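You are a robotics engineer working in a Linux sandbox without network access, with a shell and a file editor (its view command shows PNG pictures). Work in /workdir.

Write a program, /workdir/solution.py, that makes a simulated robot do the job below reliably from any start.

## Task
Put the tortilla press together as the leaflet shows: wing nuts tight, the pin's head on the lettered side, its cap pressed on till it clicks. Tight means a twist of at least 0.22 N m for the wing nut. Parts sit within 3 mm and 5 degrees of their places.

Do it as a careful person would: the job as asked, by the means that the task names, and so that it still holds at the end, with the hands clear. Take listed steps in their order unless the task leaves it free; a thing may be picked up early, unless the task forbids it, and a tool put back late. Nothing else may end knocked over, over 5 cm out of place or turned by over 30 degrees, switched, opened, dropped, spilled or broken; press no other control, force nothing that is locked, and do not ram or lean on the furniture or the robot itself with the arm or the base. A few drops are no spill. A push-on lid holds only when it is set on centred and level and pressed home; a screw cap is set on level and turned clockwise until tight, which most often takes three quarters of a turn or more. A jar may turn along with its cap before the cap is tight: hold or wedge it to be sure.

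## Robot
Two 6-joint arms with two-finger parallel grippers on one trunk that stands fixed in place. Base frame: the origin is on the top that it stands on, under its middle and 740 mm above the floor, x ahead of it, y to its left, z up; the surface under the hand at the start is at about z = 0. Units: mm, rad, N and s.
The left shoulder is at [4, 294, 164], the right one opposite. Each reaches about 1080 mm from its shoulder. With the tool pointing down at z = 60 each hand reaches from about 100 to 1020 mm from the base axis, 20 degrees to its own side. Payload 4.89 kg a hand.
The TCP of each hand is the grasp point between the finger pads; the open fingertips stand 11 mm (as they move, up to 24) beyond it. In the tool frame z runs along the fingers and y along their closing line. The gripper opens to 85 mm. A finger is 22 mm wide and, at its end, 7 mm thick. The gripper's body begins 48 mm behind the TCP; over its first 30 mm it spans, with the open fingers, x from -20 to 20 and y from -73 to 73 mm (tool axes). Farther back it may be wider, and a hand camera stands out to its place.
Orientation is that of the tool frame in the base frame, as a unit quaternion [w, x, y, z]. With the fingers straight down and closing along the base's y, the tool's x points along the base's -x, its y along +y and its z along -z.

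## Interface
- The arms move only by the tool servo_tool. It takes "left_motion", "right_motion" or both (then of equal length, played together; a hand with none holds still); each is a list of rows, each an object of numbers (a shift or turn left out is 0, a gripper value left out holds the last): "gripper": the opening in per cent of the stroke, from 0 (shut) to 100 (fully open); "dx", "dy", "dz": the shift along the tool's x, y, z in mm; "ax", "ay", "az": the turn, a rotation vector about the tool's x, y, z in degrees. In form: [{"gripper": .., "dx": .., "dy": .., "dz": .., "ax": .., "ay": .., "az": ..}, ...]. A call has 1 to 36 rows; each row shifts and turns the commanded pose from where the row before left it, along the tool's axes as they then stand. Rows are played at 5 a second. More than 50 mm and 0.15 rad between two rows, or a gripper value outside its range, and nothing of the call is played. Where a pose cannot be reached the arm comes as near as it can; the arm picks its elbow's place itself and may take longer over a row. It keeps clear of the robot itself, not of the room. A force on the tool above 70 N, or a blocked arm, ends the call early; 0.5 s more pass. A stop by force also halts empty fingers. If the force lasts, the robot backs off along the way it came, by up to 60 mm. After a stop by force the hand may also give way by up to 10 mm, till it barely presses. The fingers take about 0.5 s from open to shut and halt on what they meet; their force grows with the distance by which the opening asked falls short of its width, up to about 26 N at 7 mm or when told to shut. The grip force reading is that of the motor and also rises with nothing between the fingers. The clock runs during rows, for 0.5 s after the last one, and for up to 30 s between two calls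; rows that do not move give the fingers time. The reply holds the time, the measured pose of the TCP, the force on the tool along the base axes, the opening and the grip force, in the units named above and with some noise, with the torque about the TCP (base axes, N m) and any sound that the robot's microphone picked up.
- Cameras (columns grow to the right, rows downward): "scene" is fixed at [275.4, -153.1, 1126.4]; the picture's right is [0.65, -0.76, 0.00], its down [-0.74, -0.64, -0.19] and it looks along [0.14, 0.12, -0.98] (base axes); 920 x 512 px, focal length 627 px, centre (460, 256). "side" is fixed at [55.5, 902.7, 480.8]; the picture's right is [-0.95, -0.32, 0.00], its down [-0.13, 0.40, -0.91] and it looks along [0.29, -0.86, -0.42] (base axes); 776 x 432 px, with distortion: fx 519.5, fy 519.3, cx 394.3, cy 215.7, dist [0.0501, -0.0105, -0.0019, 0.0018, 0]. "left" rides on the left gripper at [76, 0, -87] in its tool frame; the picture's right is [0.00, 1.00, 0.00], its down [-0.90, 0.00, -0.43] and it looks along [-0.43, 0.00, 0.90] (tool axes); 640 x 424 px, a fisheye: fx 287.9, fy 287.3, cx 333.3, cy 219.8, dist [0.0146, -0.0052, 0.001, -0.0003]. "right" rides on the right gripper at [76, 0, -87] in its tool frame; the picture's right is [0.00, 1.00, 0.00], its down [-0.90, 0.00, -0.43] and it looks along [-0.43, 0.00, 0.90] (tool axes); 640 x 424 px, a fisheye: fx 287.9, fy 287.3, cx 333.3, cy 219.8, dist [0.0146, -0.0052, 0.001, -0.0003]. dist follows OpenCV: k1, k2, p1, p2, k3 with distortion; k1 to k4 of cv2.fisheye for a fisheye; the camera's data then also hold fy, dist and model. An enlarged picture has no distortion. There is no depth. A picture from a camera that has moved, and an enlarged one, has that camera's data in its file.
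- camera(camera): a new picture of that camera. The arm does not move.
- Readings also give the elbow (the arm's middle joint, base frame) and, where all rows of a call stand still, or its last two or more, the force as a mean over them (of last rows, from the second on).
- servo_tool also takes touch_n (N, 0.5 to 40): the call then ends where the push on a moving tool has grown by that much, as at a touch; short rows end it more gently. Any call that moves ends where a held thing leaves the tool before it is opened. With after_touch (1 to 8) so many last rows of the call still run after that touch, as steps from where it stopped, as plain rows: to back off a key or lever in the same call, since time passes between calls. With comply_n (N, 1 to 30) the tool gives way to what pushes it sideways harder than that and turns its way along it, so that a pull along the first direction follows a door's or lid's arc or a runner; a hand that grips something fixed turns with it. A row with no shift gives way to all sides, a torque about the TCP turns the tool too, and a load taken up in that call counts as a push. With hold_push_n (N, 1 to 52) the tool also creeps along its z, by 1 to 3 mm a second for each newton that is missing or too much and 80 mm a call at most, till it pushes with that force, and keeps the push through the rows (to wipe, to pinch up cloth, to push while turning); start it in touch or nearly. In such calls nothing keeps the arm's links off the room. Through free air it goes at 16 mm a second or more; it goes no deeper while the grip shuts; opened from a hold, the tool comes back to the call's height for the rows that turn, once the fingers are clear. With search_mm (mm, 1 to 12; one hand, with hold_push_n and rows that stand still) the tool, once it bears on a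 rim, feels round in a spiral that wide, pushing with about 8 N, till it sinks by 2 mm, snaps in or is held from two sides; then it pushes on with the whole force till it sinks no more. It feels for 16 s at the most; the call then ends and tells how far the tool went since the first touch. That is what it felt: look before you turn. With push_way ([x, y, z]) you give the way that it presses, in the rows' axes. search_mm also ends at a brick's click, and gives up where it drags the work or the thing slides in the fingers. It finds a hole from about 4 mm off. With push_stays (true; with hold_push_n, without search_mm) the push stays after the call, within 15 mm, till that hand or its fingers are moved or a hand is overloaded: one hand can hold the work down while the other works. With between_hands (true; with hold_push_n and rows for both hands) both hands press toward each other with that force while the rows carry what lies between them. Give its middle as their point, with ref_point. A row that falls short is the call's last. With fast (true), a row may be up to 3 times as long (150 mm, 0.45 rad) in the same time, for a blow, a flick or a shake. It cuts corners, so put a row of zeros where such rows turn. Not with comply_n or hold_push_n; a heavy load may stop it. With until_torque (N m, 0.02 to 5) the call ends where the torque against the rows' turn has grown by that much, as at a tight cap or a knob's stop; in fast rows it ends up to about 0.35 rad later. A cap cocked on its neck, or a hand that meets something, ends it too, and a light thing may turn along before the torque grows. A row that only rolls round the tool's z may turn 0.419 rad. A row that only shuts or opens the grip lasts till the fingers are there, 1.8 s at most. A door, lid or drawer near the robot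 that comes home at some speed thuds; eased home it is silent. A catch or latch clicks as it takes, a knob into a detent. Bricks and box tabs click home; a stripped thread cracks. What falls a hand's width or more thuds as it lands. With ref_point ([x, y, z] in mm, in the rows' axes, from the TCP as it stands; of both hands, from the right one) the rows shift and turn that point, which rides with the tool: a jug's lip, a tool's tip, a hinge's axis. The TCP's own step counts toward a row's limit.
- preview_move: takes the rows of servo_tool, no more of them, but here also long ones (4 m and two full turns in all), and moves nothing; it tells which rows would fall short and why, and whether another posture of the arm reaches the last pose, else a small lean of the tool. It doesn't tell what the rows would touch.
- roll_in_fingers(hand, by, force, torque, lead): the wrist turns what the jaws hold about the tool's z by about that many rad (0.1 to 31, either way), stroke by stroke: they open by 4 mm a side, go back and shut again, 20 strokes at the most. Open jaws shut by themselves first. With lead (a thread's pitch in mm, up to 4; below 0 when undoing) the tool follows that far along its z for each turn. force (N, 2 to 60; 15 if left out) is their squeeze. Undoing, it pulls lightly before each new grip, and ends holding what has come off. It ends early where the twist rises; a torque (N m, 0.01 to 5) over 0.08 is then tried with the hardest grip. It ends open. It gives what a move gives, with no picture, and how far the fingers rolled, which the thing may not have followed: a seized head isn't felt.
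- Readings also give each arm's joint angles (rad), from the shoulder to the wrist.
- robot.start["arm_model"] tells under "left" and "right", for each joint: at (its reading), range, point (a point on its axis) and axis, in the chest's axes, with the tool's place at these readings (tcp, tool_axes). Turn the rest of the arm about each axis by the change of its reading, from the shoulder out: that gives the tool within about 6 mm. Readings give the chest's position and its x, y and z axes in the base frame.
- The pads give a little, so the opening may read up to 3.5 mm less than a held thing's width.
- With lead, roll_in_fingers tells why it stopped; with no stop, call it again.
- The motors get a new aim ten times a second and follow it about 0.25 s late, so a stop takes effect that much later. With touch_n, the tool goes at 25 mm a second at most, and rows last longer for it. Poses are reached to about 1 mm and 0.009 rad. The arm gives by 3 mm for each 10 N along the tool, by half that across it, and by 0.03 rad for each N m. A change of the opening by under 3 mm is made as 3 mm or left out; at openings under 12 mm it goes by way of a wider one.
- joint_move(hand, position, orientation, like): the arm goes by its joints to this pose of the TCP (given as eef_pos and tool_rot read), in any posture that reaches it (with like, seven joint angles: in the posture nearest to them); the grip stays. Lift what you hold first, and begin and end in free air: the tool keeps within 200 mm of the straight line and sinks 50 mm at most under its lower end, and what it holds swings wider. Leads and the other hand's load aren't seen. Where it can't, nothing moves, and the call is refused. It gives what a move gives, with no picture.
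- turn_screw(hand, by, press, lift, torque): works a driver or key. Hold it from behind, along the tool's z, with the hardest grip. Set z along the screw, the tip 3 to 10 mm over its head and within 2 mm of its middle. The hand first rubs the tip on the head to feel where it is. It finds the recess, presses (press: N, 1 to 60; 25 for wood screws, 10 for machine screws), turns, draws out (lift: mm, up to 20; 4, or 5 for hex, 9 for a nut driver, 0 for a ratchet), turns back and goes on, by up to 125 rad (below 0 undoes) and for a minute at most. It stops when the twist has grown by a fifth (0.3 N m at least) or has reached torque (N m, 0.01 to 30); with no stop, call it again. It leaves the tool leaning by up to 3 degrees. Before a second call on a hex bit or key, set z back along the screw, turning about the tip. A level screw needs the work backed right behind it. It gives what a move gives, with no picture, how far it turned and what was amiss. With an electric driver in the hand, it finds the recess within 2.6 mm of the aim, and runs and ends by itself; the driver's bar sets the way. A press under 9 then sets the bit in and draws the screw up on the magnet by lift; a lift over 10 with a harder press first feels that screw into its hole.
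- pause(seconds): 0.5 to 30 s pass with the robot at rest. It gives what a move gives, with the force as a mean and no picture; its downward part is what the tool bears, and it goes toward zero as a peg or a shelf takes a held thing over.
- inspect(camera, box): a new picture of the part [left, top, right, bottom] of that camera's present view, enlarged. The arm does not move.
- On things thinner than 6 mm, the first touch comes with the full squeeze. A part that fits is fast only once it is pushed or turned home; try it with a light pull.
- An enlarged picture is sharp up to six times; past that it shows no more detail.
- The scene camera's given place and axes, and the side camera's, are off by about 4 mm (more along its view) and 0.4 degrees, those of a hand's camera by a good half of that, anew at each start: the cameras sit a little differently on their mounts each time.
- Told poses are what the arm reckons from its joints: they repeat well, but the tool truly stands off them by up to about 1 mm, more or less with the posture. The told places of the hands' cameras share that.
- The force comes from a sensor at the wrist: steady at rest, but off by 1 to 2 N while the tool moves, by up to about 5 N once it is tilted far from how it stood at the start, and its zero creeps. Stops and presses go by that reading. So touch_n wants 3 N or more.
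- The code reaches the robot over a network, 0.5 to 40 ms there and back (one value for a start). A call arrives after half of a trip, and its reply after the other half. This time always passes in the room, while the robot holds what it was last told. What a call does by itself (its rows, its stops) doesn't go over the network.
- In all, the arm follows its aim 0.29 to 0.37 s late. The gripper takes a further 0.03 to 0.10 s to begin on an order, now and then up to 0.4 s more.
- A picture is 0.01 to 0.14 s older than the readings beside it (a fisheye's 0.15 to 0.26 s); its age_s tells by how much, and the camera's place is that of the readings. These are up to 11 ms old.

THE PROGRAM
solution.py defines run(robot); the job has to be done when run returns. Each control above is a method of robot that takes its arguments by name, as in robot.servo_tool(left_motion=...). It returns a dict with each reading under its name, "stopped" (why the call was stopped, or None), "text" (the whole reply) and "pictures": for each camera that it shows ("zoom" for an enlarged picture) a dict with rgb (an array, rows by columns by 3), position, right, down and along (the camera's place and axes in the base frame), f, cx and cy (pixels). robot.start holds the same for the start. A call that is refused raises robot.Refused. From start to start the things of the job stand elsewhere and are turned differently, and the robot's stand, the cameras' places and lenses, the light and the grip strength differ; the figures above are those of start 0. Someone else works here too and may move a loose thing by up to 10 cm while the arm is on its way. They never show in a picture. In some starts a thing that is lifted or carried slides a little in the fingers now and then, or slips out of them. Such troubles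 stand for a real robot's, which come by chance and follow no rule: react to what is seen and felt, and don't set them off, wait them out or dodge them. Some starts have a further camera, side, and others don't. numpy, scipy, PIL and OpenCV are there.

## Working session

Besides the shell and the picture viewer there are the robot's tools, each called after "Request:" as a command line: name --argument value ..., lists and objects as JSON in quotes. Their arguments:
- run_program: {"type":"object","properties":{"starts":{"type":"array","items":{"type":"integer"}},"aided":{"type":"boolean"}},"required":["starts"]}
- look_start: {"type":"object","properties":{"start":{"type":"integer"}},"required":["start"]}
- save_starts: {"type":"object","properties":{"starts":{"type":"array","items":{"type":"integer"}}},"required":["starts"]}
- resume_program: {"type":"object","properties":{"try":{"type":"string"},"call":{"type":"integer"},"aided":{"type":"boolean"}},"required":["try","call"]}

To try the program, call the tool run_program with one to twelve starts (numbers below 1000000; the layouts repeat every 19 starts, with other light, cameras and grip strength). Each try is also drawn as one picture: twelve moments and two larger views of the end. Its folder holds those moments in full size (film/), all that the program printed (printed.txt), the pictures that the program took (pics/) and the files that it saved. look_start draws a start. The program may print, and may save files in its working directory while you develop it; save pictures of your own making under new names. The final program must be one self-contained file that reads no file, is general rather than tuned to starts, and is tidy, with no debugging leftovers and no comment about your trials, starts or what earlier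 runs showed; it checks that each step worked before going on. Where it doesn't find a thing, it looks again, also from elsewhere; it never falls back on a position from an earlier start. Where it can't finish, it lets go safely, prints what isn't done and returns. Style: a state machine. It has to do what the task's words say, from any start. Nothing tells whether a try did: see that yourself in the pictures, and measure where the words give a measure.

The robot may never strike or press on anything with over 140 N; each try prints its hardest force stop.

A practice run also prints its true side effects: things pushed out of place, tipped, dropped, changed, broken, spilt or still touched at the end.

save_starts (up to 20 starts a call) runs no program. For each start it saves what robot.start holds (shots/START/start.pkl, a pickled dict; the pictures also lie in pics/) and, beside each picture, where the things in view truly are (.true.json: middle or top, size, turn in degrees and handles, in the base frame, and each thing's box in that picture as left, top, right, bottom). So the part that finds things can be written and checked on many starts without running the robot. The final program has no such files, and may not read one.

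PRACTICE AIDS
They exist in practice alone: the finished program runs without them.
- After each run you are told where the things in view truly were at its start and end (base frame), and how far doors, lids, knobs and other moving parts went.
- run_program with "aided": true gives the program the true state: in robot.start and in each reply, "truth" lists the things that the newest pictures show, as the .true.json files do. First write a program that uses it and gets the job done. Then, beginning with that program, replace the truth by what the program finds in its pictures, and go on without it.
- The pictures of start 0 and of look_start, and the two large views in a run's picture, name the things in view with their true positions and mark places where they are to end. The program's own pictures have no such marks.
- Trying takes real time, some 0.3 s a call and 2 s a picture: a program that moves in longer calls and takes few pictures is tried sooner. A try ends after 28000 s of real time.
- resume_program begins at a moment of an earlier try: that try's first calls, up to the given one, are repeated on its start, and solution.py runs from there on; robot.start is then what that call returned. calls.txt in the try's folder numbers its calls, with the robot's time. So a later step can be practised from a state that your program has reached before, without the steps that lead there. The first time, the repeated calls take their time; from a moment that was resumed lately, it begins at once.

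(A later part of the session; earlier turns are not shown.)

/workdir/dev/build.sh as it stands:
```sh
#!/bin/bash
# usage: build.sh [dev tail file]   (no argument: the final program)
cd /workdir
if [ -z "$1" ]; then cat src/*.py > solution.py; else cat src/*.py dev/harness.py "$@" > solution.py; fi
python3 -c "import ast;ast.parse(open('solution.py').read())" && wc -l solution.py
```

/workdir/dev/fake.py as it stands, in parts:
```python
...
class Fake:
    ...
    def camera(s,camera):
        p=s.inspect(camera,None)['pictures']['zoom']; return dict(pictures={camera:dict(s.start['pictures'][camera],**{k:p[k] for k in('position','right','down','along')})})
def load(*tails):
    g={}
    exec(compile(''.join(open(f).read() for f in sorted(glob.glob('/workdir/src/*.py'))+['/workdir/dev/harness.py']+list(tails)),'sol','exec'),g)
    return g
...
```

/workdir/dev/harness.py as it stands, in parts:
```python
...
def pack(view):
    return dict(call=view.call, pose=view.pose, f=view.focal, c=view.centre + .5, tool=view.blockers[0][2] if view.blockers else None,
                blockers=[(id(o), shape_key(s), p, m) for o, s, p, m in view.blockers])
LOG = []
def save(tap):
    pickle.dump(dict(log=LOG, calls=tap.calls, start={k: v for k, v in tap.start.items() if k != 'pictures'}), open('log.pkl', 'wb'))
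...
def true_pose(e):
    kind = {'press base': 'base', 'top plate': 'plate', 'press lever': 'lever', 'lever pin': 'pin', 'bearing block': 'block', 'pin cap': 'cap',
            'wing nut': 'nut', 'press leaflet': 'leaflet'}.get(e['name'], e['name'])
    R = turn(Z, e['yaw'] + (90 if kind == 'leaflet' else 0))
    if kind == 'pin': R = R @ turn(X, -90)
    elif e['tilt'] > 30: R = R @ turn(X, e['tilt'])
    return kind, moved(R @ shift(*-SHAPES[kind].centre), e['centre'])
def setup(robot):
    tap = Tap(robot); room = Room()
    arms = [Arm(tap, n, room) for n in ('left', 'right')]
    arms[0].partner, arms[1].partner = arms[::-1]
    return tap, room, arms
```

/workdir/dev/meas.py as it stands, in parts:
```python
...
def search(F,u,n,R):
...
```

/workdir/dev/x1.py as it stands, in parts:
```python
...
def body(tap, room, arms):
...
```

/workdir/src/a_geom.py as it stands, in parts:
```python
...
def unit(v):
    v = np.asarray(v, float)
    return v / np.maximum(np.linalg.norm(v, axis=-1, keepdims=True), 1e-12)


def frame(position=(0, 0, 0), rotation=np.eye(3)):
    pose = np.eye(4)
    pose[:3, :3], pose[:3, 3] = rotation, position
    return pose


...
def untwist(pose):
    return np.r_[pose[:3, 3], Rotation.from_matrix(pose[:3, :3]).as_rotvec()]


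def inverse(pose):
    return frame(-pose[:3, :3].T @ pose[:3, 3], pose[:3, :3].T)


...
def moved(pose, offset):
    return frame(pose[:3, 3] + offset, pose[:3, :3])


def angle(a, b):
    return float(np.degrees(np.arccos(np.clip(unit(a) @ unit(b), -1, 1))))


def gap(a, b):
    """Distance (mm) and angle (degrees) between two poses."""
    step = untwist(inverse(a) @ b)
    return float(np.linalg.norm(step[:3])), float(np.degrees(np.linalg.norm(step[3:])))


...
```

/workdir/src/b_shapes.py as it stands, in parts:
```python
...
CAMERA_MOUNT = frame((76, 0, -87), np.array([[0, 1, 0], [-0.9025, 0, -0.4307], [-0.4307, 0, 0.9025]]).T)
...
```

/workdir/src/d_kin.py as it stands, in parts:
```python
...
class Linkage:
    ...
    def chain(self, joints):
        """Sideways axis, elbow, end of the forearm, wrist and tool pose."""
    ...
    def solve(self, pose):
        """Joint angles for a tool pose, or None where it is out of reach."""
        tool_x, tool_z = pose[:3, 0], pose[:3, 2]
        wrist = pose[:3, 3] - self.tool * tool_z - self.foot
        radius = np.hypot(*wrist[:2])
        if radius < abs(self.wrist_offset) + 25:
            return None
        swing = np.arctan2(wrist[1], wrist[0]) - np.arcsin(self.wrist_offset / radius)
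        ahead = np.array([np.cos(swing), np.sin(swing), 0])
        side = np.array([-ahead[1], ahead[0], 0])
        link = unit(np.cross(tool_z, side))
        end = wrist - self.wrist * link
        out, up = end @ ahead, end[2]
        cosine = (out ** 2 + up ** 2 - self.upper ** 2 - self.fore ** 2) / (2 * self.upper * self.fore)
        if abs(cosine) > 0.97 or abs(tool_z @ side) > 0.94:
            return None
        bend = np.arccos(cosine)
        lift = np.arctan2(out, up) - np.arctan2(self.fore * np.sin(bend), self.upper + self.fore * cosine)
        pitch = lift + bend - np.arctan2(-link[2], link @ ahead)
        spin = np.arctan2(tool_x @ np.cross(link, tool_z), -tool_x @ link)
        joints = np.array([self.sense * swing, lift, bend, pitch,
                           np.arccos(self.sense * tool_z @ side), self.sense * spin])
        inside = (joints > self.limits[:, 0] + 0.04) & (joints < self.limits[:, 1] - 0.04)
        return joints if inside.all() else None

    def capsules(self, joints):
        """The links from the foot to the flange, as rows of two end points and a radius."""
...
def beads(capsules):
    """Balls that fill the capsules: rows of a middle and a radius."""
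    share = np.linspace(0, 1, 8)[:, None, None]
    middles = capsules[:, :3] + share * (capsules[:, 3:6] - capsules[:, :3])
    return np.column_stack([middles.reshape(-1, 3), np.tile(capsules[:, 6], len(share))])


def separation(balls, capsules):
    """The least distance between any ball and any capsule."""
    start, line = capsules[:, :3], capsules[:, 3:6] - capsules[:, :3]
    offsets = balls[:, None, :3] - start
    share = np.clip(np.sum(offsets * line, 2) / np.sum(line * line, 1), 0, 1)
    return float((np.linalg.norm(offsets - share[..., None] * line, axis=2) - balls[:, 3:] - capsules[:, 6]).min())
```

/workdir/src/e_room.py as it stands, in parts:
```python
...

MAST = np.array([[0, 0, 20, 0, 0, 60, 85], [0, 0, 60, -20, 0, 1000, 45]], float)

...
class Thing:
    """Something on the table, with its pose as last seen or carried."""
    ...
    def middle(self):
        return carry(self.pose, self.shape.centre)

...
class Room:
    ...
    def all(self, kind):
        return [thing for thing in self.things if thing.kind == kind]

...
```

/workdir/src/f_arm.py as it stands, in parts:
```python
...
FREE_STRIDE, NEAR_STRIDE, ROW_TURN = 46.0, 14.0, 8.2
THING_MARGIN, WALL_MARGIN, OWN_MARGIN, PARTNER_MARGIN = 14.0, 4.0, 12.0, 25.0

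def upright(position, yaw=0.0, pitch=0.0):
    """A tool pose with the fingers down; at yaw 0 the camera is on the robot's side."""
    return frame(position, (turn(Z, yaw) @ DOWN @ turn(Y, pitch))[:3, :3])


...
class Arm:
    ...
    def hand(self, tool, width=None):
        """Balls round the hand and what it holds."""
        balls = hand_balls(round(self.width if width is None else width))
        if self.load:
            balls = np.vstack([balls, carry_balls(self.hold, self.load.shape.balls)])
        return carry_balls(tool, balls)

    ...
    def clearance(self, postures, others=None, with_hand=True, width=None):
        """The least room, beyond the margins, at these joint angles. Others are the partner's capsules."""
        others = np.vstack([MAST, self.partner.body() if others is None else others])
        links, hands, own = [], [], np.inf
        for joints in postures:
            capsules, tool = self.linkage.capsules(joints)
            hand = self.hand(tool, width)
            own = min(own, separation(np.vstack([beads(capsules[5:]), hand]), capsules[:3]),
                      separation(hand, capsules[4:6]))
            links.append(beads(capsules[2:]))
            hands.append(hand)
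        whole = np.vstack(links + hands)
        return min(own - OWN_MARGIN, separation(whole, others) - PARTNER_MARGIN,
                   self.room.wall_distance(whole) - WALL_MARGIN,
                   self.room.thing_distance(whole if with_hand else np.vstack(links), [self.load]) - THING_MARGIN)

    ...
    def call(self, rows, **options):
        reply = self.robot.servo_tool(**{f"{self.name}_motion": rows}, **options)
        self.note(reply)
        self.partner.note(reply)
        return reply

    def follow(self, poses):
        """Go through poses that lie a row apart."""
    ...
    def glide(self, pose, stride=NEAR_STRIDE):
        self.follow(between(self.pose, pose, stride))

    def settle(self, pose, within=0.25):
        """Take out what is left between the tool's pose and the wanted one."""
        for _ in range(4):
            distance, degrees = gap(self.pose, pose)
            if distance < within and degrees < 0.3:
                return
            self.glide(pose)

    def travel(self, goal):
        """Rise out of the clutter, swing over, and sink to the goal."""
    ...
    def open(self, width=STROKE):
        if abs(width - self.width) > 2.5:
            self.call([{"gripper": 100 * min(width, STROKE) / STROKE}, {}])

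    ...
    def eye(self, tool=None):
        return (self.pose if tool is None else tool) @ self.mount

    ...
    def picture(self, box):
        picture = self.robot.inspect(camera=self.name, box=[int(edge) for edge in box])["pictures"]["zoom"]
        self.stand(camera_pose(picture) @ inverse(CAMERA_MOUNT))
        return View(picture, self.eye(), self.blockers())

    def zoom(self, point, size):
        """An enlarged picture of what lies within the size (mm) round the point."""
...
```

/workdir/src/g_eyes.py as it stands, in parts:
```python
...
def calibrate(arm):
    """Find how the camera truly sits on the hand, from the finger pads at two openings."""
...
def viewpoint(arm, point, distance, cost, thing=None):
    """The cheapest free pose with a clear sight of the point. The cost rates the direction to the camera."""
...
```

Request:
run_program --starts '[0]' --aided true

```text
start 0: the program ran to its end; ended at 63 s after 196 calls; force stops 0; side effects: none; picture: runs/006_start0/film.png
truly, at the start (base frame, mm): press base middle [386.0, 58.0, 56.0], turned -91.0 degrees; top plate middle [398.0, 358.0, 38.0], turned -93.0 degrees; press lever middle [248.0, 334.0, 22.0], turned -89.0 degrees; lever pin middle [379.0, -308.0, 21.0], turned -86.0 degrees; bearing block middle [246.0, -227.0, 22.0], turned 107.0 degrees; washer middle [380.0, -182.0, 19.0], turned 4.0 degrees; bearing block middle [479.0, -267.0, 22.0], turned 74.0 degrees; washer middle [384.0, -242.0, 19.0], turned 4.0 degrees; pin cap middle [374.0, -402.0, 9.0], turned -112.0 degrees; wing nut middle [279.0, -132.0, 10.0], turned -170.0 degrees; wing nut middle [192.0, -144.0, 10.0], turned 58.0 degrees; press leaflet middle [628.0, 52.0, 133.0],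 turned -89.0 degrees; fittings board middle [364.0, -244.0, 11.0], turned -86.0 degrees
truly, at the end (base frame, mm): press base middle [386.0, 58.0, 56.0], turned -91.0 degrees; top plate middle [398.0, 358.0, 38.0], turned -93.0 degrees; press lever middle [248.0, 334.0, 22.0], turned -89.0 degrees; lever pin middle [379.0, -308.0, 21.0], turned -86.0 degrees; bearing block middle [246.0, -227.0, 22.0], turned 107.0 degrees; washer middle [380.0, -182.0, 19.0], turned 4.0 degrees; bearing block middle [479.0, -267.0, 22.0], turned 74.0 degrees; washer middle [384.0, -242.0, 19.0], turned 4.0 degrees; pin cap middle [374.0, -402.0, 9.0], turned -112.0 degrees; wing nut middle [279.0, -132.0, 10.0], turned -170.0 degrees; wing nut middle [192.0, -144.0, 10.0], turned 58.0 degrees; plate board middle [387.0, 373.0, 5.0], turned -89.0 degrees; press leaflet middle [628.0, 52.0, 133.0], turned -89.0 degrees
[340.  420.3 419.9] 3.4
[ 345.7 -200.7  450.2] 6.1
left mount [ 0.46  2.41  3.91 -0.89 -1.91 -0.09] 0.353643882
right mount [ 1.23  0.93  0.48  1.47 -2.61  0.01] 0.323785777
(0.3, 0, 0) [ 0.  -0.1  0.1] [ 0.  -0.1  0.1]
(0.3, 0, 0) [0. 0. 0.] [0.1 0.  0. ]
(-0.3, 0, 0) [-0.1  0.   0. ] [0. 0. 0.]
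(-0.3, 0, 0) [0. 0. 0.] [-0.1  0.   0. ]
(0, 0.3, 0) [0. 0. 0.] [0.1 0.  0. ]
(0, -0.3, 0) [-0.1  0.   0. ] [0. 0. 0.]
(0, 0, 0.3) [0. 0. 0.] [-0.1  0.   0. ]
(0, 0, -0.3) [0. 0. 0.] [0. 0. 0.]
(1, 0, 0) [ 0.8  0.2 -0.3] [ 0.8  0.2 -0.2]
(-1, 0, 0) [-1.4 -0.1 -0.3] [-1.3 -0.1 -0.3]
(0, 1, 0) [0.6 0.9 0.3] [0.6 0.8 0.3]
(0, -1, 0) [0. 0. 0.] [0. 0. 0.]
(10, 0, 0) [10.2 -0.4 -0.2] [10.1 -0.5 -0.2]
(-10, 0, 0) [-10.4   0.3   0. ] [-10.4   0.4  -0.1]
(0, 10, 0) [0.  9.4 0. ] [0.  9.3 0.1]
(0, -10, 0) [ 0.  -9.4 -0.2] [ 0.  -9.3 -0.2]
(0, 0, 10) [-0.1 -0.2 10.3] [-0.1 -0.2 10.2]
(0, 0, -10) [ 0.  -0.3 -9.3] [ 0.  -0.3 -9.2]
right hand would fall short: row 32, 33, 34, 35, 36 (row 32: the arm would meet the robot's body; short by 4.0 mm and 0.017 rad; no clear posture reaches the last pose from here; it does with the tool turned by [-0.122, 0.087, 0.209] rad about the base axes)
every row is in reach
every row is in reach
right hand would fall short: row 35, 36 (row 35: the arm would meet the robot's body; short by 2.0 mm and 0.052 rad; no clear posture reaches the last pose from here; it does with the tool turned by [0.035, 0.14, 0.209] rad about the base axes)
every row is in reach
left hand would fall short: row 35, 36 (row 35: the arm would meet the robot's body; short by 5.0 mm and 0.017 rad; no clear posture reaches the last pose from here; it does with the tool turned by [-0.087, 0.209, -0.14] rad about the base axes)
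every row is in reach
every row is in reach
every row is in reach
left hand would fall short: row 23, 24, 25, 26, 27, 28, 29, 30, 31, 32, 33, 34, 35, 36 (row 23: the arm would meet the robot's body; short by 4.0 mm and 0.017 rad; no clear posture reaches the last pose from here)
```

```bash
cd /workdir; cat > dev/t2.py <<'E'
from fake import *
import re
g=load(); f=Fake(0); tap,room,arms=g['setup'](f)
D=pickle.load(open('/workdir/runs/006_start0/log.pkl','rb'))
def seps(a,q,other):
    c,t=a.linkage.capsules(q); h=a.hand(t); b=beads(c[5:])
    whole=np.vstack([beads(c[2:]),h])
    return np.array([separation(b,c[:3]),separation(h,c[:3]),separation(h,c[4:6]),separation(whole,g['MAST'][:1]),separation(whole,g['MAST'][1:]),separation(whole,a.partner.body(other))])
ok=[]
for e in D['log']:
    a=arms[e['arm']=='right']; t=e['r']['text']; m=re.search(r'\(row (\d+): ([^;]*)',t)
    if m:
        k=int(m[1])-1; s=seps(a,e['qs'][k],e['other']); print(e['arm'],k,m[2][:40],s.round(),seps(a,e['qs'][k-1],e['other']).min().round(),e['qs'][k].round(2))
    else: ok.append(seps(a,e['qs'][-1],e['other']))
ok=np.array(ok); print(np.sort(ok,0)[:8].round())
print(D['log'][0]['r'].keys())
E
cd dev; python3 t2.py
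```

```text
right 31 the arm would meet the robot's body [ 69.   1.  64. 195. 170. 346.] 6.0 [-0.4  -0.12  2.59  1.59  1.45  0.1 ]
right 34 the arm would meet the robot's body [ 58.  10.  65. 320. 240. 415.] 14.0 [-1.42 -0.19  2.59  1.48  1.3   0.2 ]
right 33 the arm would meet the robot's body [ 32.   2.  66. 199.  76. 226.] 5.0 [-0.51 -0.63  2.78  2.15  1.57  0.24]
right 32 the arm would meet the robot's body [ 61.  -1.  67. 165.  62. 193.] 4.0 [-0.6  -0.98  2.63  1.65  1.57  0.54]
right 34 the arm would meet the robot's body [ 56.   6.  64. 236. 162. 337.] 11.0 [-0.78 -0.23  2.54  1.37  1.61 -0.03]
right 35 the arm would meet the robot's body [106.   4.  60. 154. 113. 301.] 7.0 [ 0.88 -0.77  2.42  1.31  1.98  2.3 ]
right 31 the arm would meet the robot's body [ 52.   3.  64. 173. 154. 320.] 7.0 [-0.1  -0.29  2.55  1.37  1.56  0.03]
right 23 the arm would meet the robot's body [ 91.   9.  67. 172. 168. 317.] 15.0 [-0.08 -0.45  2.46  1.32  1.23  0.31]
right 33 the arm would meet the robot's body [ 95.  16.  52. 177. 161. 337.] 21.0 [-0.18 -0.12  2.56  1.63  2.08  2.64]
right 20 the arm would meet the robot's body [112.   1.  63. 191. -36. 148.] -29.0 [-0.93 -0.87  2.38  1.25  1.85  1.78]
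right 35 the arm would meet the robot's body [ 70.  -3.  64. 211.  92. 262.] 2.0 [-0.57 -0.43  2.61  1.66  1.54  0.05]
right 29 the arm would meet the robot's body [ 53.   2.  67. 191.  29. 178.] 6.0 [-0.67 -0.81  2.71  1.75  1.12  1.12]
right 31 the arm would meet the robot's body [ 68.   8.  67. 271. 182. 353.] 9.0 [-1.04 -0.26  2.62  1.57  1.07 -2.51]
right 22 the arm would meet the robot's body [ 83.   4.  67. 200.  88. 245.] 10.0 [-0.48 -0.54  2.51  1.38  1.09  0.47]
right 34 the arm would meet the robot's body [ 74.  10.  57. 144.  81. 218.] 14.0 [-0.58 -1.13  2.65  1.74  2.04  1.09]
right 30 the arm would meet the robot's body [107.  17.  67. 227.  18. 192.] 20.0 [-0.92 -0.66  2.4   1.29  1.39  0.35]
right 27 the arm would meet the robot's body [ 59.  -2.  67. 168. 180. 391.] 4.0 [ 0.12 -1.11  2.57  1.46  1.57  0.47]
right 23 the arm would meet the robot's body [ 90.  17.  65. 280. 146. 318.] 23.0 [-1.15 -0.38  2.45  1.32  1.45  0.14]
right 19 the arm would meet the robot's body [109.  10.  61. 264.  37. 211.] 18.0 [-1.63 -0.84  2.35  1.17  1.71 -0.17]
right 32 the arm would meet the robot's body [ 84.   0.  67. 216. -20. 175.] -21.0 [-1.46 -0.95  2.46  1.23  1.15 -2.06]
right 26 the arm would meet the robot's body [116.   8.  67. 174. 176. 330.] 14.0 [-0.11 -0.8   2.36  1.2   1.3   0.56]
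right 23 the arm would meet the robot's body [119.   6.  67. 274.  31. 207.] 11.0 [-1.56 -0.8   2.31  1.11  1.67  2.35]
right 35 the arm would meet the robot's body [112.   0.  62. 175. 150. 313.] 4.0 [-0.13 -0.34  2.33  1.07  1.91  2.89]
right 34 the arm would meet the robot's body [116.  10.  50. 208. 104. 276.] 13.0 [-0.54 -0.38  2.37  1.18  2.12  2.65]
right 33 the arm would meet the robot's body [ 30.  37.  67. 184. 141. 269.] 35.0 [-0.29 -0.71  2.78  2.11  1.07  1.6 ]
right 32 the arm would meet the robot's body [ 85.  15.  65. 157. 117. 255.] 19.0 [-0.45 -1.1   2.48  1.38  1.57 -0.47]
right 32 the arm would meet the robot's body [ 87.   2.  41. 183. 128. 323.] 7.0 [ 0.77 -0.73  2.49  1.41  1.93 -0.71]
right 18 the arm would meet the robot's body [ 77.  12.  64. 315. 113. 286.] 19.0 [-1.5  -0.52  2.47  1.3   1.63  0.04]
right 29 the arm would meet the other arm [283. 324.  51. 194. -24.  -4.] -17.0 [1.19 0.85 0.92 1.04 2.09 2.41]
right 33 the arm would meet the other arm [284. 437.  56. 181.   8.  -2.] 1.0 [1.17 0.71 1.48 2.23 2.07 1.42]
right 32 the arm would meet the other arm [282. 404.  67. 211.  77.   3.] 12.0 [ 0.88  0.52  1.51  1.95  0.66 -1.57]
right 32 the arm would meet the other arm [281. 379.  64. 158.  48. -12.] -3.0 [1.18 0.56 1.26 1.39 1.83 2.51]
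right 24 the arm would meet the other arm [282. 410.  67. 222.  28.   0.] 16.0 [1.12 0.64 1.23 1.87 1.57 0.83]
right 27 the arm would meet the other arm [281. 381.  35. 209. -18.   5.] -11.0 [ 1.26  0.79  0.87  1.5   1.99 -0.99]
right 26 the arm would meet the other arm [283. 429.  58. 227.  31. -22.] -8.0 [1.16 0.62 1.42 2.07 2.01 1.29]
left 34 the arm would meet the robot's body [ 26.  51.  67. 112. 130. 320.] 31.0 [ 0.3  -0.77  2.79  2.36  1.18 -0.78]
left 22 the arm would meet the robot's body [ 91.   7.  64. 182. 138. 414.] 14.0 [-0.33 -0.79  2.41  1.22  1.56  0.07]
left 33 the arm would meet the robot's body [ 44.   9.  67. 270. 119. 343.] 14.0 [-1.09 -0.43  2.73  1.8   1.5  -2.9 ]
left 22 the arm would meet the robot's body [ 74.  15.  46. 193.  74. 354.] 22.0 [-0.52 -0.73  2.59  1.61  1.88 -0.58]
left 27 the arm would meet the robot's body [197. 164.  42. -16. -78. 202.] -68.0 [1.36 0.01 2.25 1.7  2.24 2.09]
left 30 the arm would meet the robot's body [114.   8.  64. 311. 167. 400.] 13.0 [-1.38 -0.36  2.32  1.08  1.44  0.11]
left 27 the arm would meet the robot's body [ 79.   7.  58. 172. 194. 418.] 13.0 [ 0.35 -0.94  2.62  1.7   2.02  1.35]
left 21 the arm would meet the robot's body [ 81.   4.  67. 161. 128. 365.] 11.0 [ 0.36 -0.95  2.57  1.63  1.57  1.21]
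left 16 the arm would meet the robot's body [108.   8.  65. 194. 100. 377.] 18.0 [-0.41 -0.59  2.36  1.17  1.41  0.2 ]
left 34 the arm would meet the robot's body [100.  17.  67. 177. -50. 207.] -50.0 [-1.15 -0.99  2.48  1.49  1.57  1.01]
left 26 the arm would meet the robot's body [ 95.  10.  67. 161.  50. 319.] 15.0 [-0.64 -1.    2.49  1.5   1.57  2.04]
left 30 the arm would meet the robot's body [ 89.   8.  63. 266.  60. 291.] 11.0 [-1.25 -0.64  2.5   1.47  1.85  2.37]
left 32 the arm would meet the robot's body [ 43.   2.  65. 124. 160. 355.] 6.0 [ 0.42 -0.66  2.75  2.09  1.57  0.22]
left 34 the arm would meet the robot's body [ 19.  77.  15. 181. 168. 388.] 17.0 [ 0.52 -0.37  2.8   2.73  2.48  1.19]
left 35 the arm would meet the robot's body [ 29.  12.  67. 185. 118. 394.] 14.0 [-0.39 -0.76  2.79  2.03  1.57 -1.53]
left 33 the arm would meet the robot's body [ 31.  -1.  24. 157. 152. 398.] 2.0 [ 1.54 -0.86  2.78  1.93  2.5  -1.53]
left 29 the arm would meet the robot's body [ 82.  -1.  67. 271.  84. 309.] 3.0 [-1.2  -0.56  2.45  1.15  1.07 -2.38]
left 33 the arm would meet the robot's body [ 64.  13.  44. 252.  62. 299.] 17.0 [-1.05 -0.57  2.64  1.67  1.89 -0.62]
left 24 the arm would meet the robot's body [ 84.  13.  67. 168. 169. 375.] 19.0 [ 0.06 -0.7   2.53  1.51  1.3   0.57]
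left 23 the arm would meet the robot's body [104.  16.  67. 168. 190. 418.] 20.0 [ 0.14 -0.64  2.44  1.4   1.65  2.38]
left 34 the arm would meet the robot's body [ 27.  41.  67.  63.  74. 298.] 32.0 [ 0.59 -0.84  2.79  2.39  1.29 -0.52]
left 26 the arm would meet the robot's body [108.   4.  56. 191. 114. 386.] 9.0 [-0.36 -0.43  2.42  1.29  2.03  2.31]
left 22 the arm would meet the robot's body [106.  15.  63. 195.  21. 310.] 22.0 [-0.7  -0.79  2.36  1.18  1.64 -0.06]
left 28 the arm would meet the robot's body [ 97.   3.  67. 170. 176. 351.] 6.0 [-0.05 -0.55  2.39  1.09  1.11  0.4 ]
left 27 the arm would meet the robot's body [186. 151.  41.  -7. -69. 219.] -66.0 [ 1.36 -0.03  2.29  1.73  2.25  2.05]
left 29 the arm would meet the robot's body [ 69.  -1.  67. 199. -33. 248.] -31.0 [-1.   -0.85  2.59  1.53  1.15 -1.82]
left 33 the arm would meet the robot's body [ 81.  17.  67. 168. 190. 414.] 19.0 [ 0.1  -1.08  2.5   1.42  1.57  2.64]
left 25 the arm would meet the other arm [282. 398.  65. 196.  69.  -7.] 7.0 [ 1.13  0.49  1.49  1.98  1.57 -0.48]
left 33 the arm would meet the other arm [276. 421.  67. 127.  57.  -2.] 9.0 [ 1.04  0.54  1.77  2.39  1.07 -1.34]
left 27 the arm would meet the other arm [281. 384.  64. 138.  76.  -6.] 6.0 [ 1.13  0.47  1.66  2.13  1.57 -0.08]
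left 27 the arm would meet the other arm [282. 316.  65. 190.  43.   5.] 18.0 [1.11 0.58 1.19 1.32 1.51 0.14]
left 30 the arm would meet the other arm [282. 412.  20. 185. -39. -20.] -32.0 [ 1.23  0.9   1.04  1.98  2.45 -1.46]
left 32 the arm would meet the other arm [281. 401.  67. 234.  36. -14.] -15.0 [1.21 0.6  1.13 1.73 1.57 1.69]
left 26 the arm would meet the other arm [285. 430.  39. 119.  32. -10.] 2.0 [ 1.22  0.62  1.68  2.67  2.31 -1.74]
left 32 the arm would meet the other arm [282. 330.  21.  90.  46. -11.] 0.0 [ 1.21  0.57  1.49  1.31  2.16 -0.48]
[[ 32.   8. -11. -15. -30.  -1.]
 [ 34.   8. -10.  11. -29.  18.]
 [ 38.  10.  -6.  18. -18.  26.]
 [ 51.  13.  -6.  28. -13.  32.]
 [ 52.  13.  -3.  29. -10.  34.]
 [ 53.  15.  -2.  32.  -5.  42.]
 [ 53.  15.   6.  37.  -1.  56.]
 [ 54.  16.  14.  38.  -0.  63.]]
dict_keys(['stopped', 'text', 'right hand would fall short', 'truth'])
```

```bash
cd /workdir; python3 - <<'E'
p='/workdir/src/f_arm.py'; s=open(p).read()
s=s.replace("= 14.0, 4.0, 12.0, 25.0","= 14.0, 4.0, 21.0, 25.0")
s=s.replace("separation(hand, capsules[4:6]))","separation(hand, capsules[4:6]) + 12)")
s=s.replace('''    def settle(self, pose, within=0.25):
        """Take out what is left between the tool's pose and the wanted one."""
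        for _ in range(4):
            distance, degrees = gap(self.pose, pose)
            if distance < within and degrees < 0.3:
                return
            self.glide(pose)
''','''    def settle(self, pose, way=-Z):
        """Bring the tool closely to a pose nearby. The joints stick on small steps, so it backs off and comes again."""
        for _ in range(4):
            miss = pose[:3, 3] - self.pose[:3, 3]
            if np.linalg.norm(np.cross(miss, way)) < 0.3 and abs(miss @ way) < 1 and gap(self.pose, pose)[1] < 0.4:
                return
            back = moved(pose, -6 * way)
            joints = self.linkage.solve(back)
            nudge = (self.linkage.chain(joints + (0.006, 0, 0, 0, 0.008, 0.02))[-1] if joints is not None else back)
            self.follow([nudge, nudge, back, pose])
''')
open(p,'w').write(s)
p='/workdir/src/d_kin.py'; s=open(p).read()
s=s.replace("if abs(cosine) > 0.97 or","if not -0.915 < cosine < 0.97 or")
open(p,'w').write(s)
p='/workdir/src/e_room.py'; s=open(p).read()
s=s.replace("[[0, 0, 20, 0, 0, 60, 85], [0, 0, 60, -20, 0, 1000, 45]]","[[0, 0, 20, 0, 0, 60, 75], [0, 0, 60, -20, 0, 1000, 20]]")
open(p,'w').write(s)
E
cat > dev/x2.py <<'E'
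def run(robot):
    tap, room, arms = setup(robot)
    try: body(tap, room, arms)
    except Exception: traceback.print_exc()
    save(tap)
def body(tap, room, arms):
    L, R = arms
    T = {}
    def gather():
        for e in (tap.truth['things'] if isinstance(tap.truth, dict) else tap.truth): T[e['name'], tuple(e['centre'])] = e
    gather()
    room.things = [Thing('unseen', frame())]
    L.travel(upright((346, 420, 450))); R.travel(upright((346, -200, 450)))
    for a in arms:
        calibrate(a); print(a.name, 'mount', untwist(inverse(CAMERA_MOUNT) @ a.mount) * (1, 1, 1, 1000, 1000, 1000))
        LOG.append(dict(what='mount', arm=a.name, mount=a.mount))
    for a, ys in ((R, (-200, 0, -380)), (L, (220, 420))):
        for y in ys:
            a.travel(upright((346, y, 450))); a.call([{}])
            LOG.append(dict(what='survey', arm=a.name, view=pack(a.picture((203, 0, 463, 258))))); gather()
            if y in (-200, 420):
                p = tap.camera(camera=a.name)['pictures'][a.name]; gather()
                LOG.append(dict(what='wide', arm=a.name, pic={k: v for k, v in p.items() if k != 'rgb'}, pose=a.eye()))
    room.things = [Thing(*true_pose(e)) for e in T.values()]
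    LOG.append(dict(what='truth', things=list(T.values())))
    b = room.first('fittings board').middle
    room.front, room.right = 690, -585 + min(0, b[1] + 250)
    todo = [t for t in room.things if t.kind in ('block', 'nut', 'cap', 'pin')] + room.all('washer')[:1]
    for t in sorted(todo, key=lambda t: t.middle[1]):
        first = Z
        for k in range(2):
            cost = (lambda d: angle(d, Z) / 3) if k == 0 else (lambda d: abs(angle(d, first) - 30) / 2)
            pose = viewpoint(R, t.middle, 170, cost, t)
            if pose is None: print('no view', t.kind, t.middle); break
            R.travel(pose); R.call([{}])
            v = R.zoom(t.middle, 2 * t.shape.radius + 36); first = unit(v.pose[:3, 3] - t.middle)
            LOG.append(dict(what='close', kind=t.kind, id=id(t), middle=t.middle, view=pack(v), truth=tap.truth))
    pose = moved(R.pose, (1.2, .7, 0))
    for d in ((1.2, .7, 0), (-.5, .4, 0), (0, -.6, 0)):
        pose = moved(R.pose, d); n = tap.n; R.settle(pose); print('settle', tap.n - n, R.pose[:3, 3] - pose[:3, 3], gap(R.pose, pose))
E
cd dev; python3 fake.py x2.py 0,1,2,3,4,8,15 2>&1 | grep -v "mount\|settle"; ./build.sh dev/x2.py
```

```text
start 0 sim 58 cpu 0.8
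start 1 sim 58 cpu 0.7
start 2 sim 59 cpu 0.7
start 3 sim 57 cpu 0.8
start 4 sim 59 cpu 0.8
start 8 sim 64 cpu 0.8
start 15 sim 58 cpu 0.7
1069 solution.py
```

Request:
run_program --starts '[1,3,7,9,16,4]' --aided true

```text
start 1: the program ran to its end; ended at 79 s after 81 calls; force stops 0; side effects: none; picture: runs/007_start1/film.png
truly, at the start (base frame, mm): press base middle [350.0, 34.0, 56.0], turned 175.0 degrees; top plate middle [431.0, 416.0, 38.0], turned -89.0 degrees; press lever middle [261.0, 358.0, 22.0], turned -78.0 degrees; lever pin middle [389.0, -305.0, 21.0], turned -90.0 degrees; bearing block middle [299.0, -243.0, 22.0], turned -25.0 degrees; washer middle [398.0, -180.0, 19.0], turned 0.0 degrees; bearing block middle [212.0, -200.0, 12.0], turned 147.0 degrees; washer middle [398.0, -240.0, 19.0], turned 0.0 degrees; pin cap middle [427.0, -112.0, 10.0], turned -177.0 degrees; wing nut middle [532.0, -235.0, 10.0], turned 102.0 degrees; wing nut middle [446.0, -343.0, 20.0], turned -179.0 degrees; press leaflet middle [631.0, 93.0, 133.0], turned -90.0 degrees; fittings board middle [378.0, -240.0, 11.0], turned -90.0 degrees; plate board middle [391.0, 415.0, 5.0], turned -89.0 degrees
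truly, at the end (base frame, mm): press base middle [350.0, 34.0, 56.0], turned 175.0 degrees; top plate middle [431.0, 416.0, 38.0], turned -89.0 degrees; press lever middle [261.0, 358.0, 22.0], turned -78.0 degrees; lever pin middle [389.0, -305.0, 21.0], turned -90.0 degrees; bearing block middle [299.0, -243.0, 22.0], turned -25.0 degrees; washer middle [398.0, -180.0, 19.0], turned 0.0 degrees; bearing block middle [212.0, -200.0, 12.0], turned 147.0 degrees; washer middle [398.0, -240.0, 19.0], turned 0.0 degrees; pin cap middle [427.0, -112.0, 10.0], turned -177.0 degrees; wing nut middle [532.0, -235.0, 10.0], turned 102.0 degrees; wing nut middle [446.0, -343.0, 20.0], turned -179.0 degrees; fittings board middle [378.0, -240.0, 11.0], turned -90.0 degrees; press leaflet middle [631.0, 93.0, 133.0], turned -90.0 degrees; plate board middle [391.0, 415.0, 5.0], turned -89.0 degrees
left mount [-2.15  0.54 -4.15  1.38  0.2  -0.11]
right mount [ 1.79  0.74 -1.15  2.01 -6.39 -0.07]
settle 2 [-0.05  0.29 -0.46] (0.5430376864017983, 0.12846173821959378)
settle 1 [ 0.1 -0.1  0.8] (0.8124038404635742, 0.0)
settle 3 [-0.1  0.2 -0.2] (0.2999999999999654, 0.3400316805074262)

start 3: the program ran to its end; ended at 82 s after 85 calls; force stops 0; side effects: none; picture: runs/007_start3/film.png
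truly, at the start (base frame, mm): press base middle [398.0, -29.0, 56.0], turned -90.0 degrees; top plate middle [418.0, 307.0, 38.0], turned -89.0 degrees; press lever middle [253.0, 381.0, 22.0], turned 81.0 degrees; lever pin middle [356.0, -408.0, 21.0], turned -88.0 degrees; bearing block middle [279.0, -500.0, 12.0], turned 110.0 degrees; washer middle [361.0, -283.0, 19.0], turned 2.0 degrees; bearing block middle [235.0, -182.0, 12.0], turned 9.0 degrees; washer middle [363.0, -343.0, 19.0], turned 2.0 degrees; pin cap middle [388.0, -495.0, 10.0], turned -153.0 degrees; wing nut middle [366.0, -504.0, 10.0], turned -16.0 degrees; wing nut middle [275.0, -375.0, 20.0], turned -103.0 degrees; fittings board middle [343.0, -343.0, 11.0], turned -88.0 degrees; press leaflet middle [618.0, -16.0, 133.0], turned -89.0 degrees
truly, at the end (base frame, mm): press base middle [398.0, -29.0, 56.0], turned -90.0 degrees; top plate middle [418.0, 307.0, 38.0], turned -89.0 degrees; press lever middle [253.0, 381.0, 22.0], turned 81.0 degrees; lever pin middle [356.0, -408.0, 21.0], turned -88.0 degrees; bearing block middle [279.0, -500.0, 12.0], turned 110.0 degrees; washer middle [361.0, -283.0, 19.0], turned 2.0 degrees; bearing block middle [235.0, -182.0, 12.0], turned 9.0 degrees; washer middle [363.0, -343.0, 19.0], turned 2.0 degrees; pin cap middle [388.0, -495.0, 10.0], turned -153.0 degrees; wing nut middle [366.0, -504.0, 10.0], turned -16.0 degrees; wing nut middle [275.0, -375.0, 20.0], turned -103.0 degrees; fittings board middle [343.0, -343.0, 11.0], turned -88.0 degrees; press leaflet middle [618.0, -16.0, 133.0], turned -89.0 degrees
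left mount [ 0.33 -0.42 -0.43 -0.84 -3.1  -0.17]
right mount [ 2.1  -1.43 -7.29  0.55 -2.57  0.03]
settle 2 [-0.14 -0.03  0.05] (0.15446534877220108, 0.20568600576441531)
settle 4 [-0.3 -0.3 -0.2] (0.46904157598234014, 0.17186601783208752)
settle 4 [ 0.1  0.  -0.4] (0.4123105625617661, 0.11465109751327739)

start 7: the program ran to its end; ended at 83 s after 87 calls; force stops 0; side effects: none; picture: runs/007_start7/film.png
truly, at the start (base frame, mm): press base middle [389.0, 63.0, 56.0], turned 89.0 degrees; top plate middle [444.0, 403.0, 38.0], turned 15.0 degrees; press lever middle [278.0, 375.0, 22.0], turned -90.0 degrees; lever pin middle [393.0, -312.0, 21.0], turned -90.0 degrees; bearing block middle [335.0, -107.0, 12.0], turned 7.0 degrees; washer middle [401.0, -187.0, 19.0], turned 0.0 degrees; bearing block middle [236.0, -138.0, 12.0], turned -131.0 degrees; washer middle [401.0, -247.0, 19.0], turned 0.0 degrees; pin cap middle [429.0, -354.0, 19.0], turned -137.0 degrees; wing nut middle [235.0, -243.0, 10.0], turned 7.0 degrees; wing nut middle [511.0, -299.0, 14.0], turned 2.0 degrees; press leaflet middle [623.0, 50.0, 133.0], turned -90.0 degrees; fittings board middle [381.0, -247.0, 11.0], turned -90.0 degrees; plate board middle [388.0, 375.0, 5.0], turned -90.0 degrees
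truly, at the end (base frame, mm): press base middle [389.0, 63.0, 56.0], turned 89.0 degrees; top plate middle [444.0, 403.0, 38.0], turned 15.0 degrees; press lever middle [278.0, 375.0, 22.0], turned -90.0 degrees; lever pin middle [393.0, -312.0, 21.0], turned -90.0 degrees; bearing block middle [335.0, -107.0, 12.0], turned 7.0 degrees; washer middle [401.0, -187.0, 19.0], turned 0.0 degrees; bearing block middle [236.0, -138.0, 12.0], turned -131.0 degrees; washer middle [401.0, -247.0, 19.0], turned 0.0 degrees; pin cap middle [429.0, -354.0, 19.0], turned -137.0 degrees; wing nut middle [235.0, -243.0, 10.0], turned 7.0 degrees; wing nut middle [511.0, -299.0, 14.0], turned 2.0 degrees; fittings board middle [381.0, -247.0, 11.0], turned -90.0 degrees; press leaflet middle [623.0, 50.0, 133.0], turned -90.0 degrees; plate board middle [388.0, 375.0, 5.0], turned -90.0 degrees
left mount [0.3  0.99 2.18 1.19 0.95 0.47]
right mount [ 0.35  0.32  0.46 -0.2  -0.79  1.5 ]
settle 4 [0.23 0.1  0.11] (0.2739001487343221, 0.2879399309973099)
settle 4 [-0.7 -0.1 -0.1] (0.7141428428542694, 0.34346644169213836)
settle 4 [-0.9  0.3 -0.5] (1.0723805294764108, 0.22923703330069758)

start 9: the program ran to its end; ended at 87 s after 86 calls; force stops 0; side effects: none; picture: runs/007_start9/film.png
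truly, at the start (base frame, mm): press base middle [319.0, -56.0, 56.0], turned -85.0 degrees; top plate middle [389.0, 317.0, 38.0], turned 58.0 degrees; press lever middle [172.0, 258.0, 19.0], turned -114.0 degrees; lever pin middle [339.0, -405.0, 21.0], turned -90.0 degrees; bearing block middle [422.0, -463.0, 19.0], turned 84.0 degrees; washer middle [348.0, -280.0, 19.0], turned 0.0 degrees; bearing block middle [482.0, -380.0, 12.0], turned 66.0 degrees; washer middle [348.0, -340.0, 19.0], turned 0.0 degrees; pin cap middle [254.0, -321.0, 19.0], turned -105.0 degrees; wing nut middle [347.0, -477.0, 6.0], turned 133.0 degrees; wing nut middle [405.0, -354.0, 20.0], turned -2.0 degrees; press leaflet middle [573.0, -50.0, 133.0], turned -90.0 degrees; fittings board middle [328.0, -340.0, 11.0], turned -90.0 degrees
truly, at the end (base frame, mm): press base middle [319.0, -56.0, 56.0], turned -85.0 degrees; top plate middle [389.0, 317.0, 38.0], turned 58.0 degrees; press lever middle [172.0, 258.0, 19.0], turned -114.0 degrees; lever pin middle [339.0, -405.0, 21.0], turned -90.0 degrees; bearing block middle [422.0, -463.0, 19.0], turned 84.0 degrees; washer middle [348.0, -280.0, 19.0], turned 0.0 degrees; bearing block middle [482.0, -380.0, 12.0], turned 66.0 degrees; washer middle [348.0, -340.0, 19.0], turned 0.0 degrees; pin cap middle [254.0, -321.0, 19.0], turned -105.0 degrees; wing nut middle [347.0, -477.0, 6.0], turned 133.0 degrees; wing nut middle [405.0, -354.0, 20.0], turned -2.0 degrees; fittings board middle [328.0, -340.0, 11.0], turned -90.0 degrees; press leaflet middle [573.0, -50.0, 133.0], turned -90.0 degrees
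left mount [ 3.12 -0.35  2.93  1.36 -0.04  3.78]
right mount [-0.81  0.29 -4.55  0.17 -1.11  2.73]
settle 4 [-0.45  0.04 -0.3 ] (0.5389677143789197, 0.5637823772122947)
settle 4 [-0.8 -0.4 -0.5] (1.0246950765959904, 0.0)
settle 3 [-0.1  0.1  0.1] (0.17320508075693036, 0.25626904591719657)

start 16: the program ran to its end; ended at 80 s after 84 calls; force stops 0; side effects: none; picture: runs/007_start16/film.png
truly, at the start (base frame, mm): press base middle [378.0, 50.0, 56.0], turned -90.0 degrees; top plate middle [428.0, 376.0, 38.0], turned -90.0 degrees; press lever middle [229.0, 218.0, 12.0], turned -89.0 degrees; lever pin middle [390.0, -305.0, 21.0], turned -90.0 degrees; bearing block middle [528.0, -304.0, 12.0], turned 100.0 degrees; washer middle [398.0, -180.0, 19.0], turned 0.0 degrees; bearing block middle [221.0, -278.0, 12.0], turned 59.0 degrees; washer middle [398.0, -240.0, 19.0], turned 0.0 degrees; pin cap middle [253.0, -120.0, 13.0], turned 130.0 degrees; wing nut middle [310.0, -404.0, 10.0], turned 51.0 degrees; wing nut middle [224.0, -53.0, 10.0], turned -77.0 degrees; press leaflet middle [623.0, 50.0, 133.0], turned -90.0 degrees; fittings board middle [378.0, -240.0, 11.0], turned -90.0 degrees
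truly, at the end (base frame, mm): press base middle [378.0, 50.0, 56.0], turned -90.0 degrees; top plate middle [428.0, 376.0, 38.0], turned -90.0 degrees; press lever middle [229.0, 218.0, 12.0], turned -89.0 degrees; lever pin middle [390.0, -305.0, 21.0], turned -90.0 degrees; bearing block middle [528.0, -304.0, 12.0], turned 100.0 degrees; washer middle [398.0, -180.0, 19.0], turned 0.0 degrees; bearing block middle [221.0, -278.0, 12.0], turned 59.0 degrees; washer middle [398.0, -240.0, 19.0], turned 0.0 degrees; pin cap middle [253.0, -120.0, 13.0], turned 130.0 degrees; wing nut middle [310.0, -404.0, 10.0], turned 51.0 degrees; wing nut middle [224.0, -53.0, 10.0], turned -77.0 degrees; fittings board middle [378.0, -240.0, 11.0], turned -90.0 degrees; press leaflet middle [623.0, 50.0, 133.0], turned -90.0 degrees; plate board middle [388.0, 375.0, 5.0], turned -90.0 degrees
left mount [ 1.53  0.33  0.9   1.9   2.36 -0.93]
right mount [ 0.46  2.1   4.51 -1.5   0.06  7.44]
settle 2 [-0.08  0.11  0.22] (0.2576616056519823, 0.13683225897881196)
settle 4 [0.  0.4 0. ] (0.4000000000000082, 0.42776848260571465)
settle 3 [ 0.2 -0.1 -0.4] (0.45825756949557717, 0.25624738809185277)

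start 4: the program ran to its end; ended at 79 s after 84 calls; force stops 0; side effects: none; picture: runs/007_start4/film.png
truly, at the start (base frame, mm): press base middle [321.0, 64.0, 56.0], turned -90.0 degrees; top plate middle [384.0, 380.0, 38.0], turned -91.0 degrees; press lever middle [234.0, 383.0, 22.0], turned -91.0 degrees; lever pin middle [339.0, -305.0, 21.0], turned -90.0 degrees; bearing block middle [132.0, -70.0, 12.0], turned 168.0 degrees; washer middle [348.0, -180.0, 19.0], turned 0.0 degrees; bearing block middle [204.0, -387.0, 12.0], turned -14.0 degrees; washer middle [348.0, -240.0, 19.0], turned 0.0 degrees; pin cap middle [460.0, -325.0, 9.0], turned -140.0 degrees; wing nut middle [426.0, -168.0, 20.0], turned -3.0 degrees; wing nut middle [306.0, -373.0, 10.0], turned 12.0 degrees; press leaflet middle [572.0, 50.0, 133.0], turned -91.0 degrees; fittings board middle [328.0, -240.0, 11.0], turned -90.0 degrees
truly, at the end (base frame, mm): press base middle [321.0, 64.0, 56.0], turned -90.0 degrees; top plate middle [384.0, 380.0, 38.0], turned -91.0 degrees; press lever middle [234.0, 383.0, 22.0], turned -91.0 degrees; lever pin middle [339.0, -305.0, 21.0], turned -90.0 degrees; bearing block middle [132.0, -70.0, 12.0], turned 168.0 degrees; washer middle [348.0, -180.0, 19.0], turned 0.0 degrees; bearing block middle [204.0, -387.0, 12.0], turned -14.0 degrees; washer middle [348.0, -240.0, 19.0], turned 0.0 degrees; pin cap middle [460.0, -325.0, 9.0], turned -140.0 degrees; wing nut middle [426.0, -168.0, 20.0], turned -3.0 degrees; wing nut middle [306.0, -373.0, 10.0], turned 12.0 degrees; fittings board middle [328.0, -240.0, 11.0], turned -90.0 degrees; press leaflet middle [572.0, 50.0, 133.0], turned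 -91.0 degrees; plate board middle [343.0, 381.0, 5.0], turned -91.0 degrees
left mount [-1.37  0.46  1.33  2.95 -2.01  4.02]
right mount [ 1.98  1.92  2.96 -0.35 -2.31  2.69]
settle 2 [-0.04  0.2  -0.39] (0.43331458764732284, 0.30979715688331066)
settle 3 [-0.1 -0.2 -0.2] (0.3000000000000135, 0.33763244880401383)
settle 4 [ 0.2 -0.3 -0.1] (0.3741657386774152, 0.11463067385628176)
```

```bash
ls /workdir/runs
```

```text
002_start0
003_start0
004_start0
005_start0
006_start0
007_start1
007_start16
007_start3
007_start4
007_start7
007_start9
```

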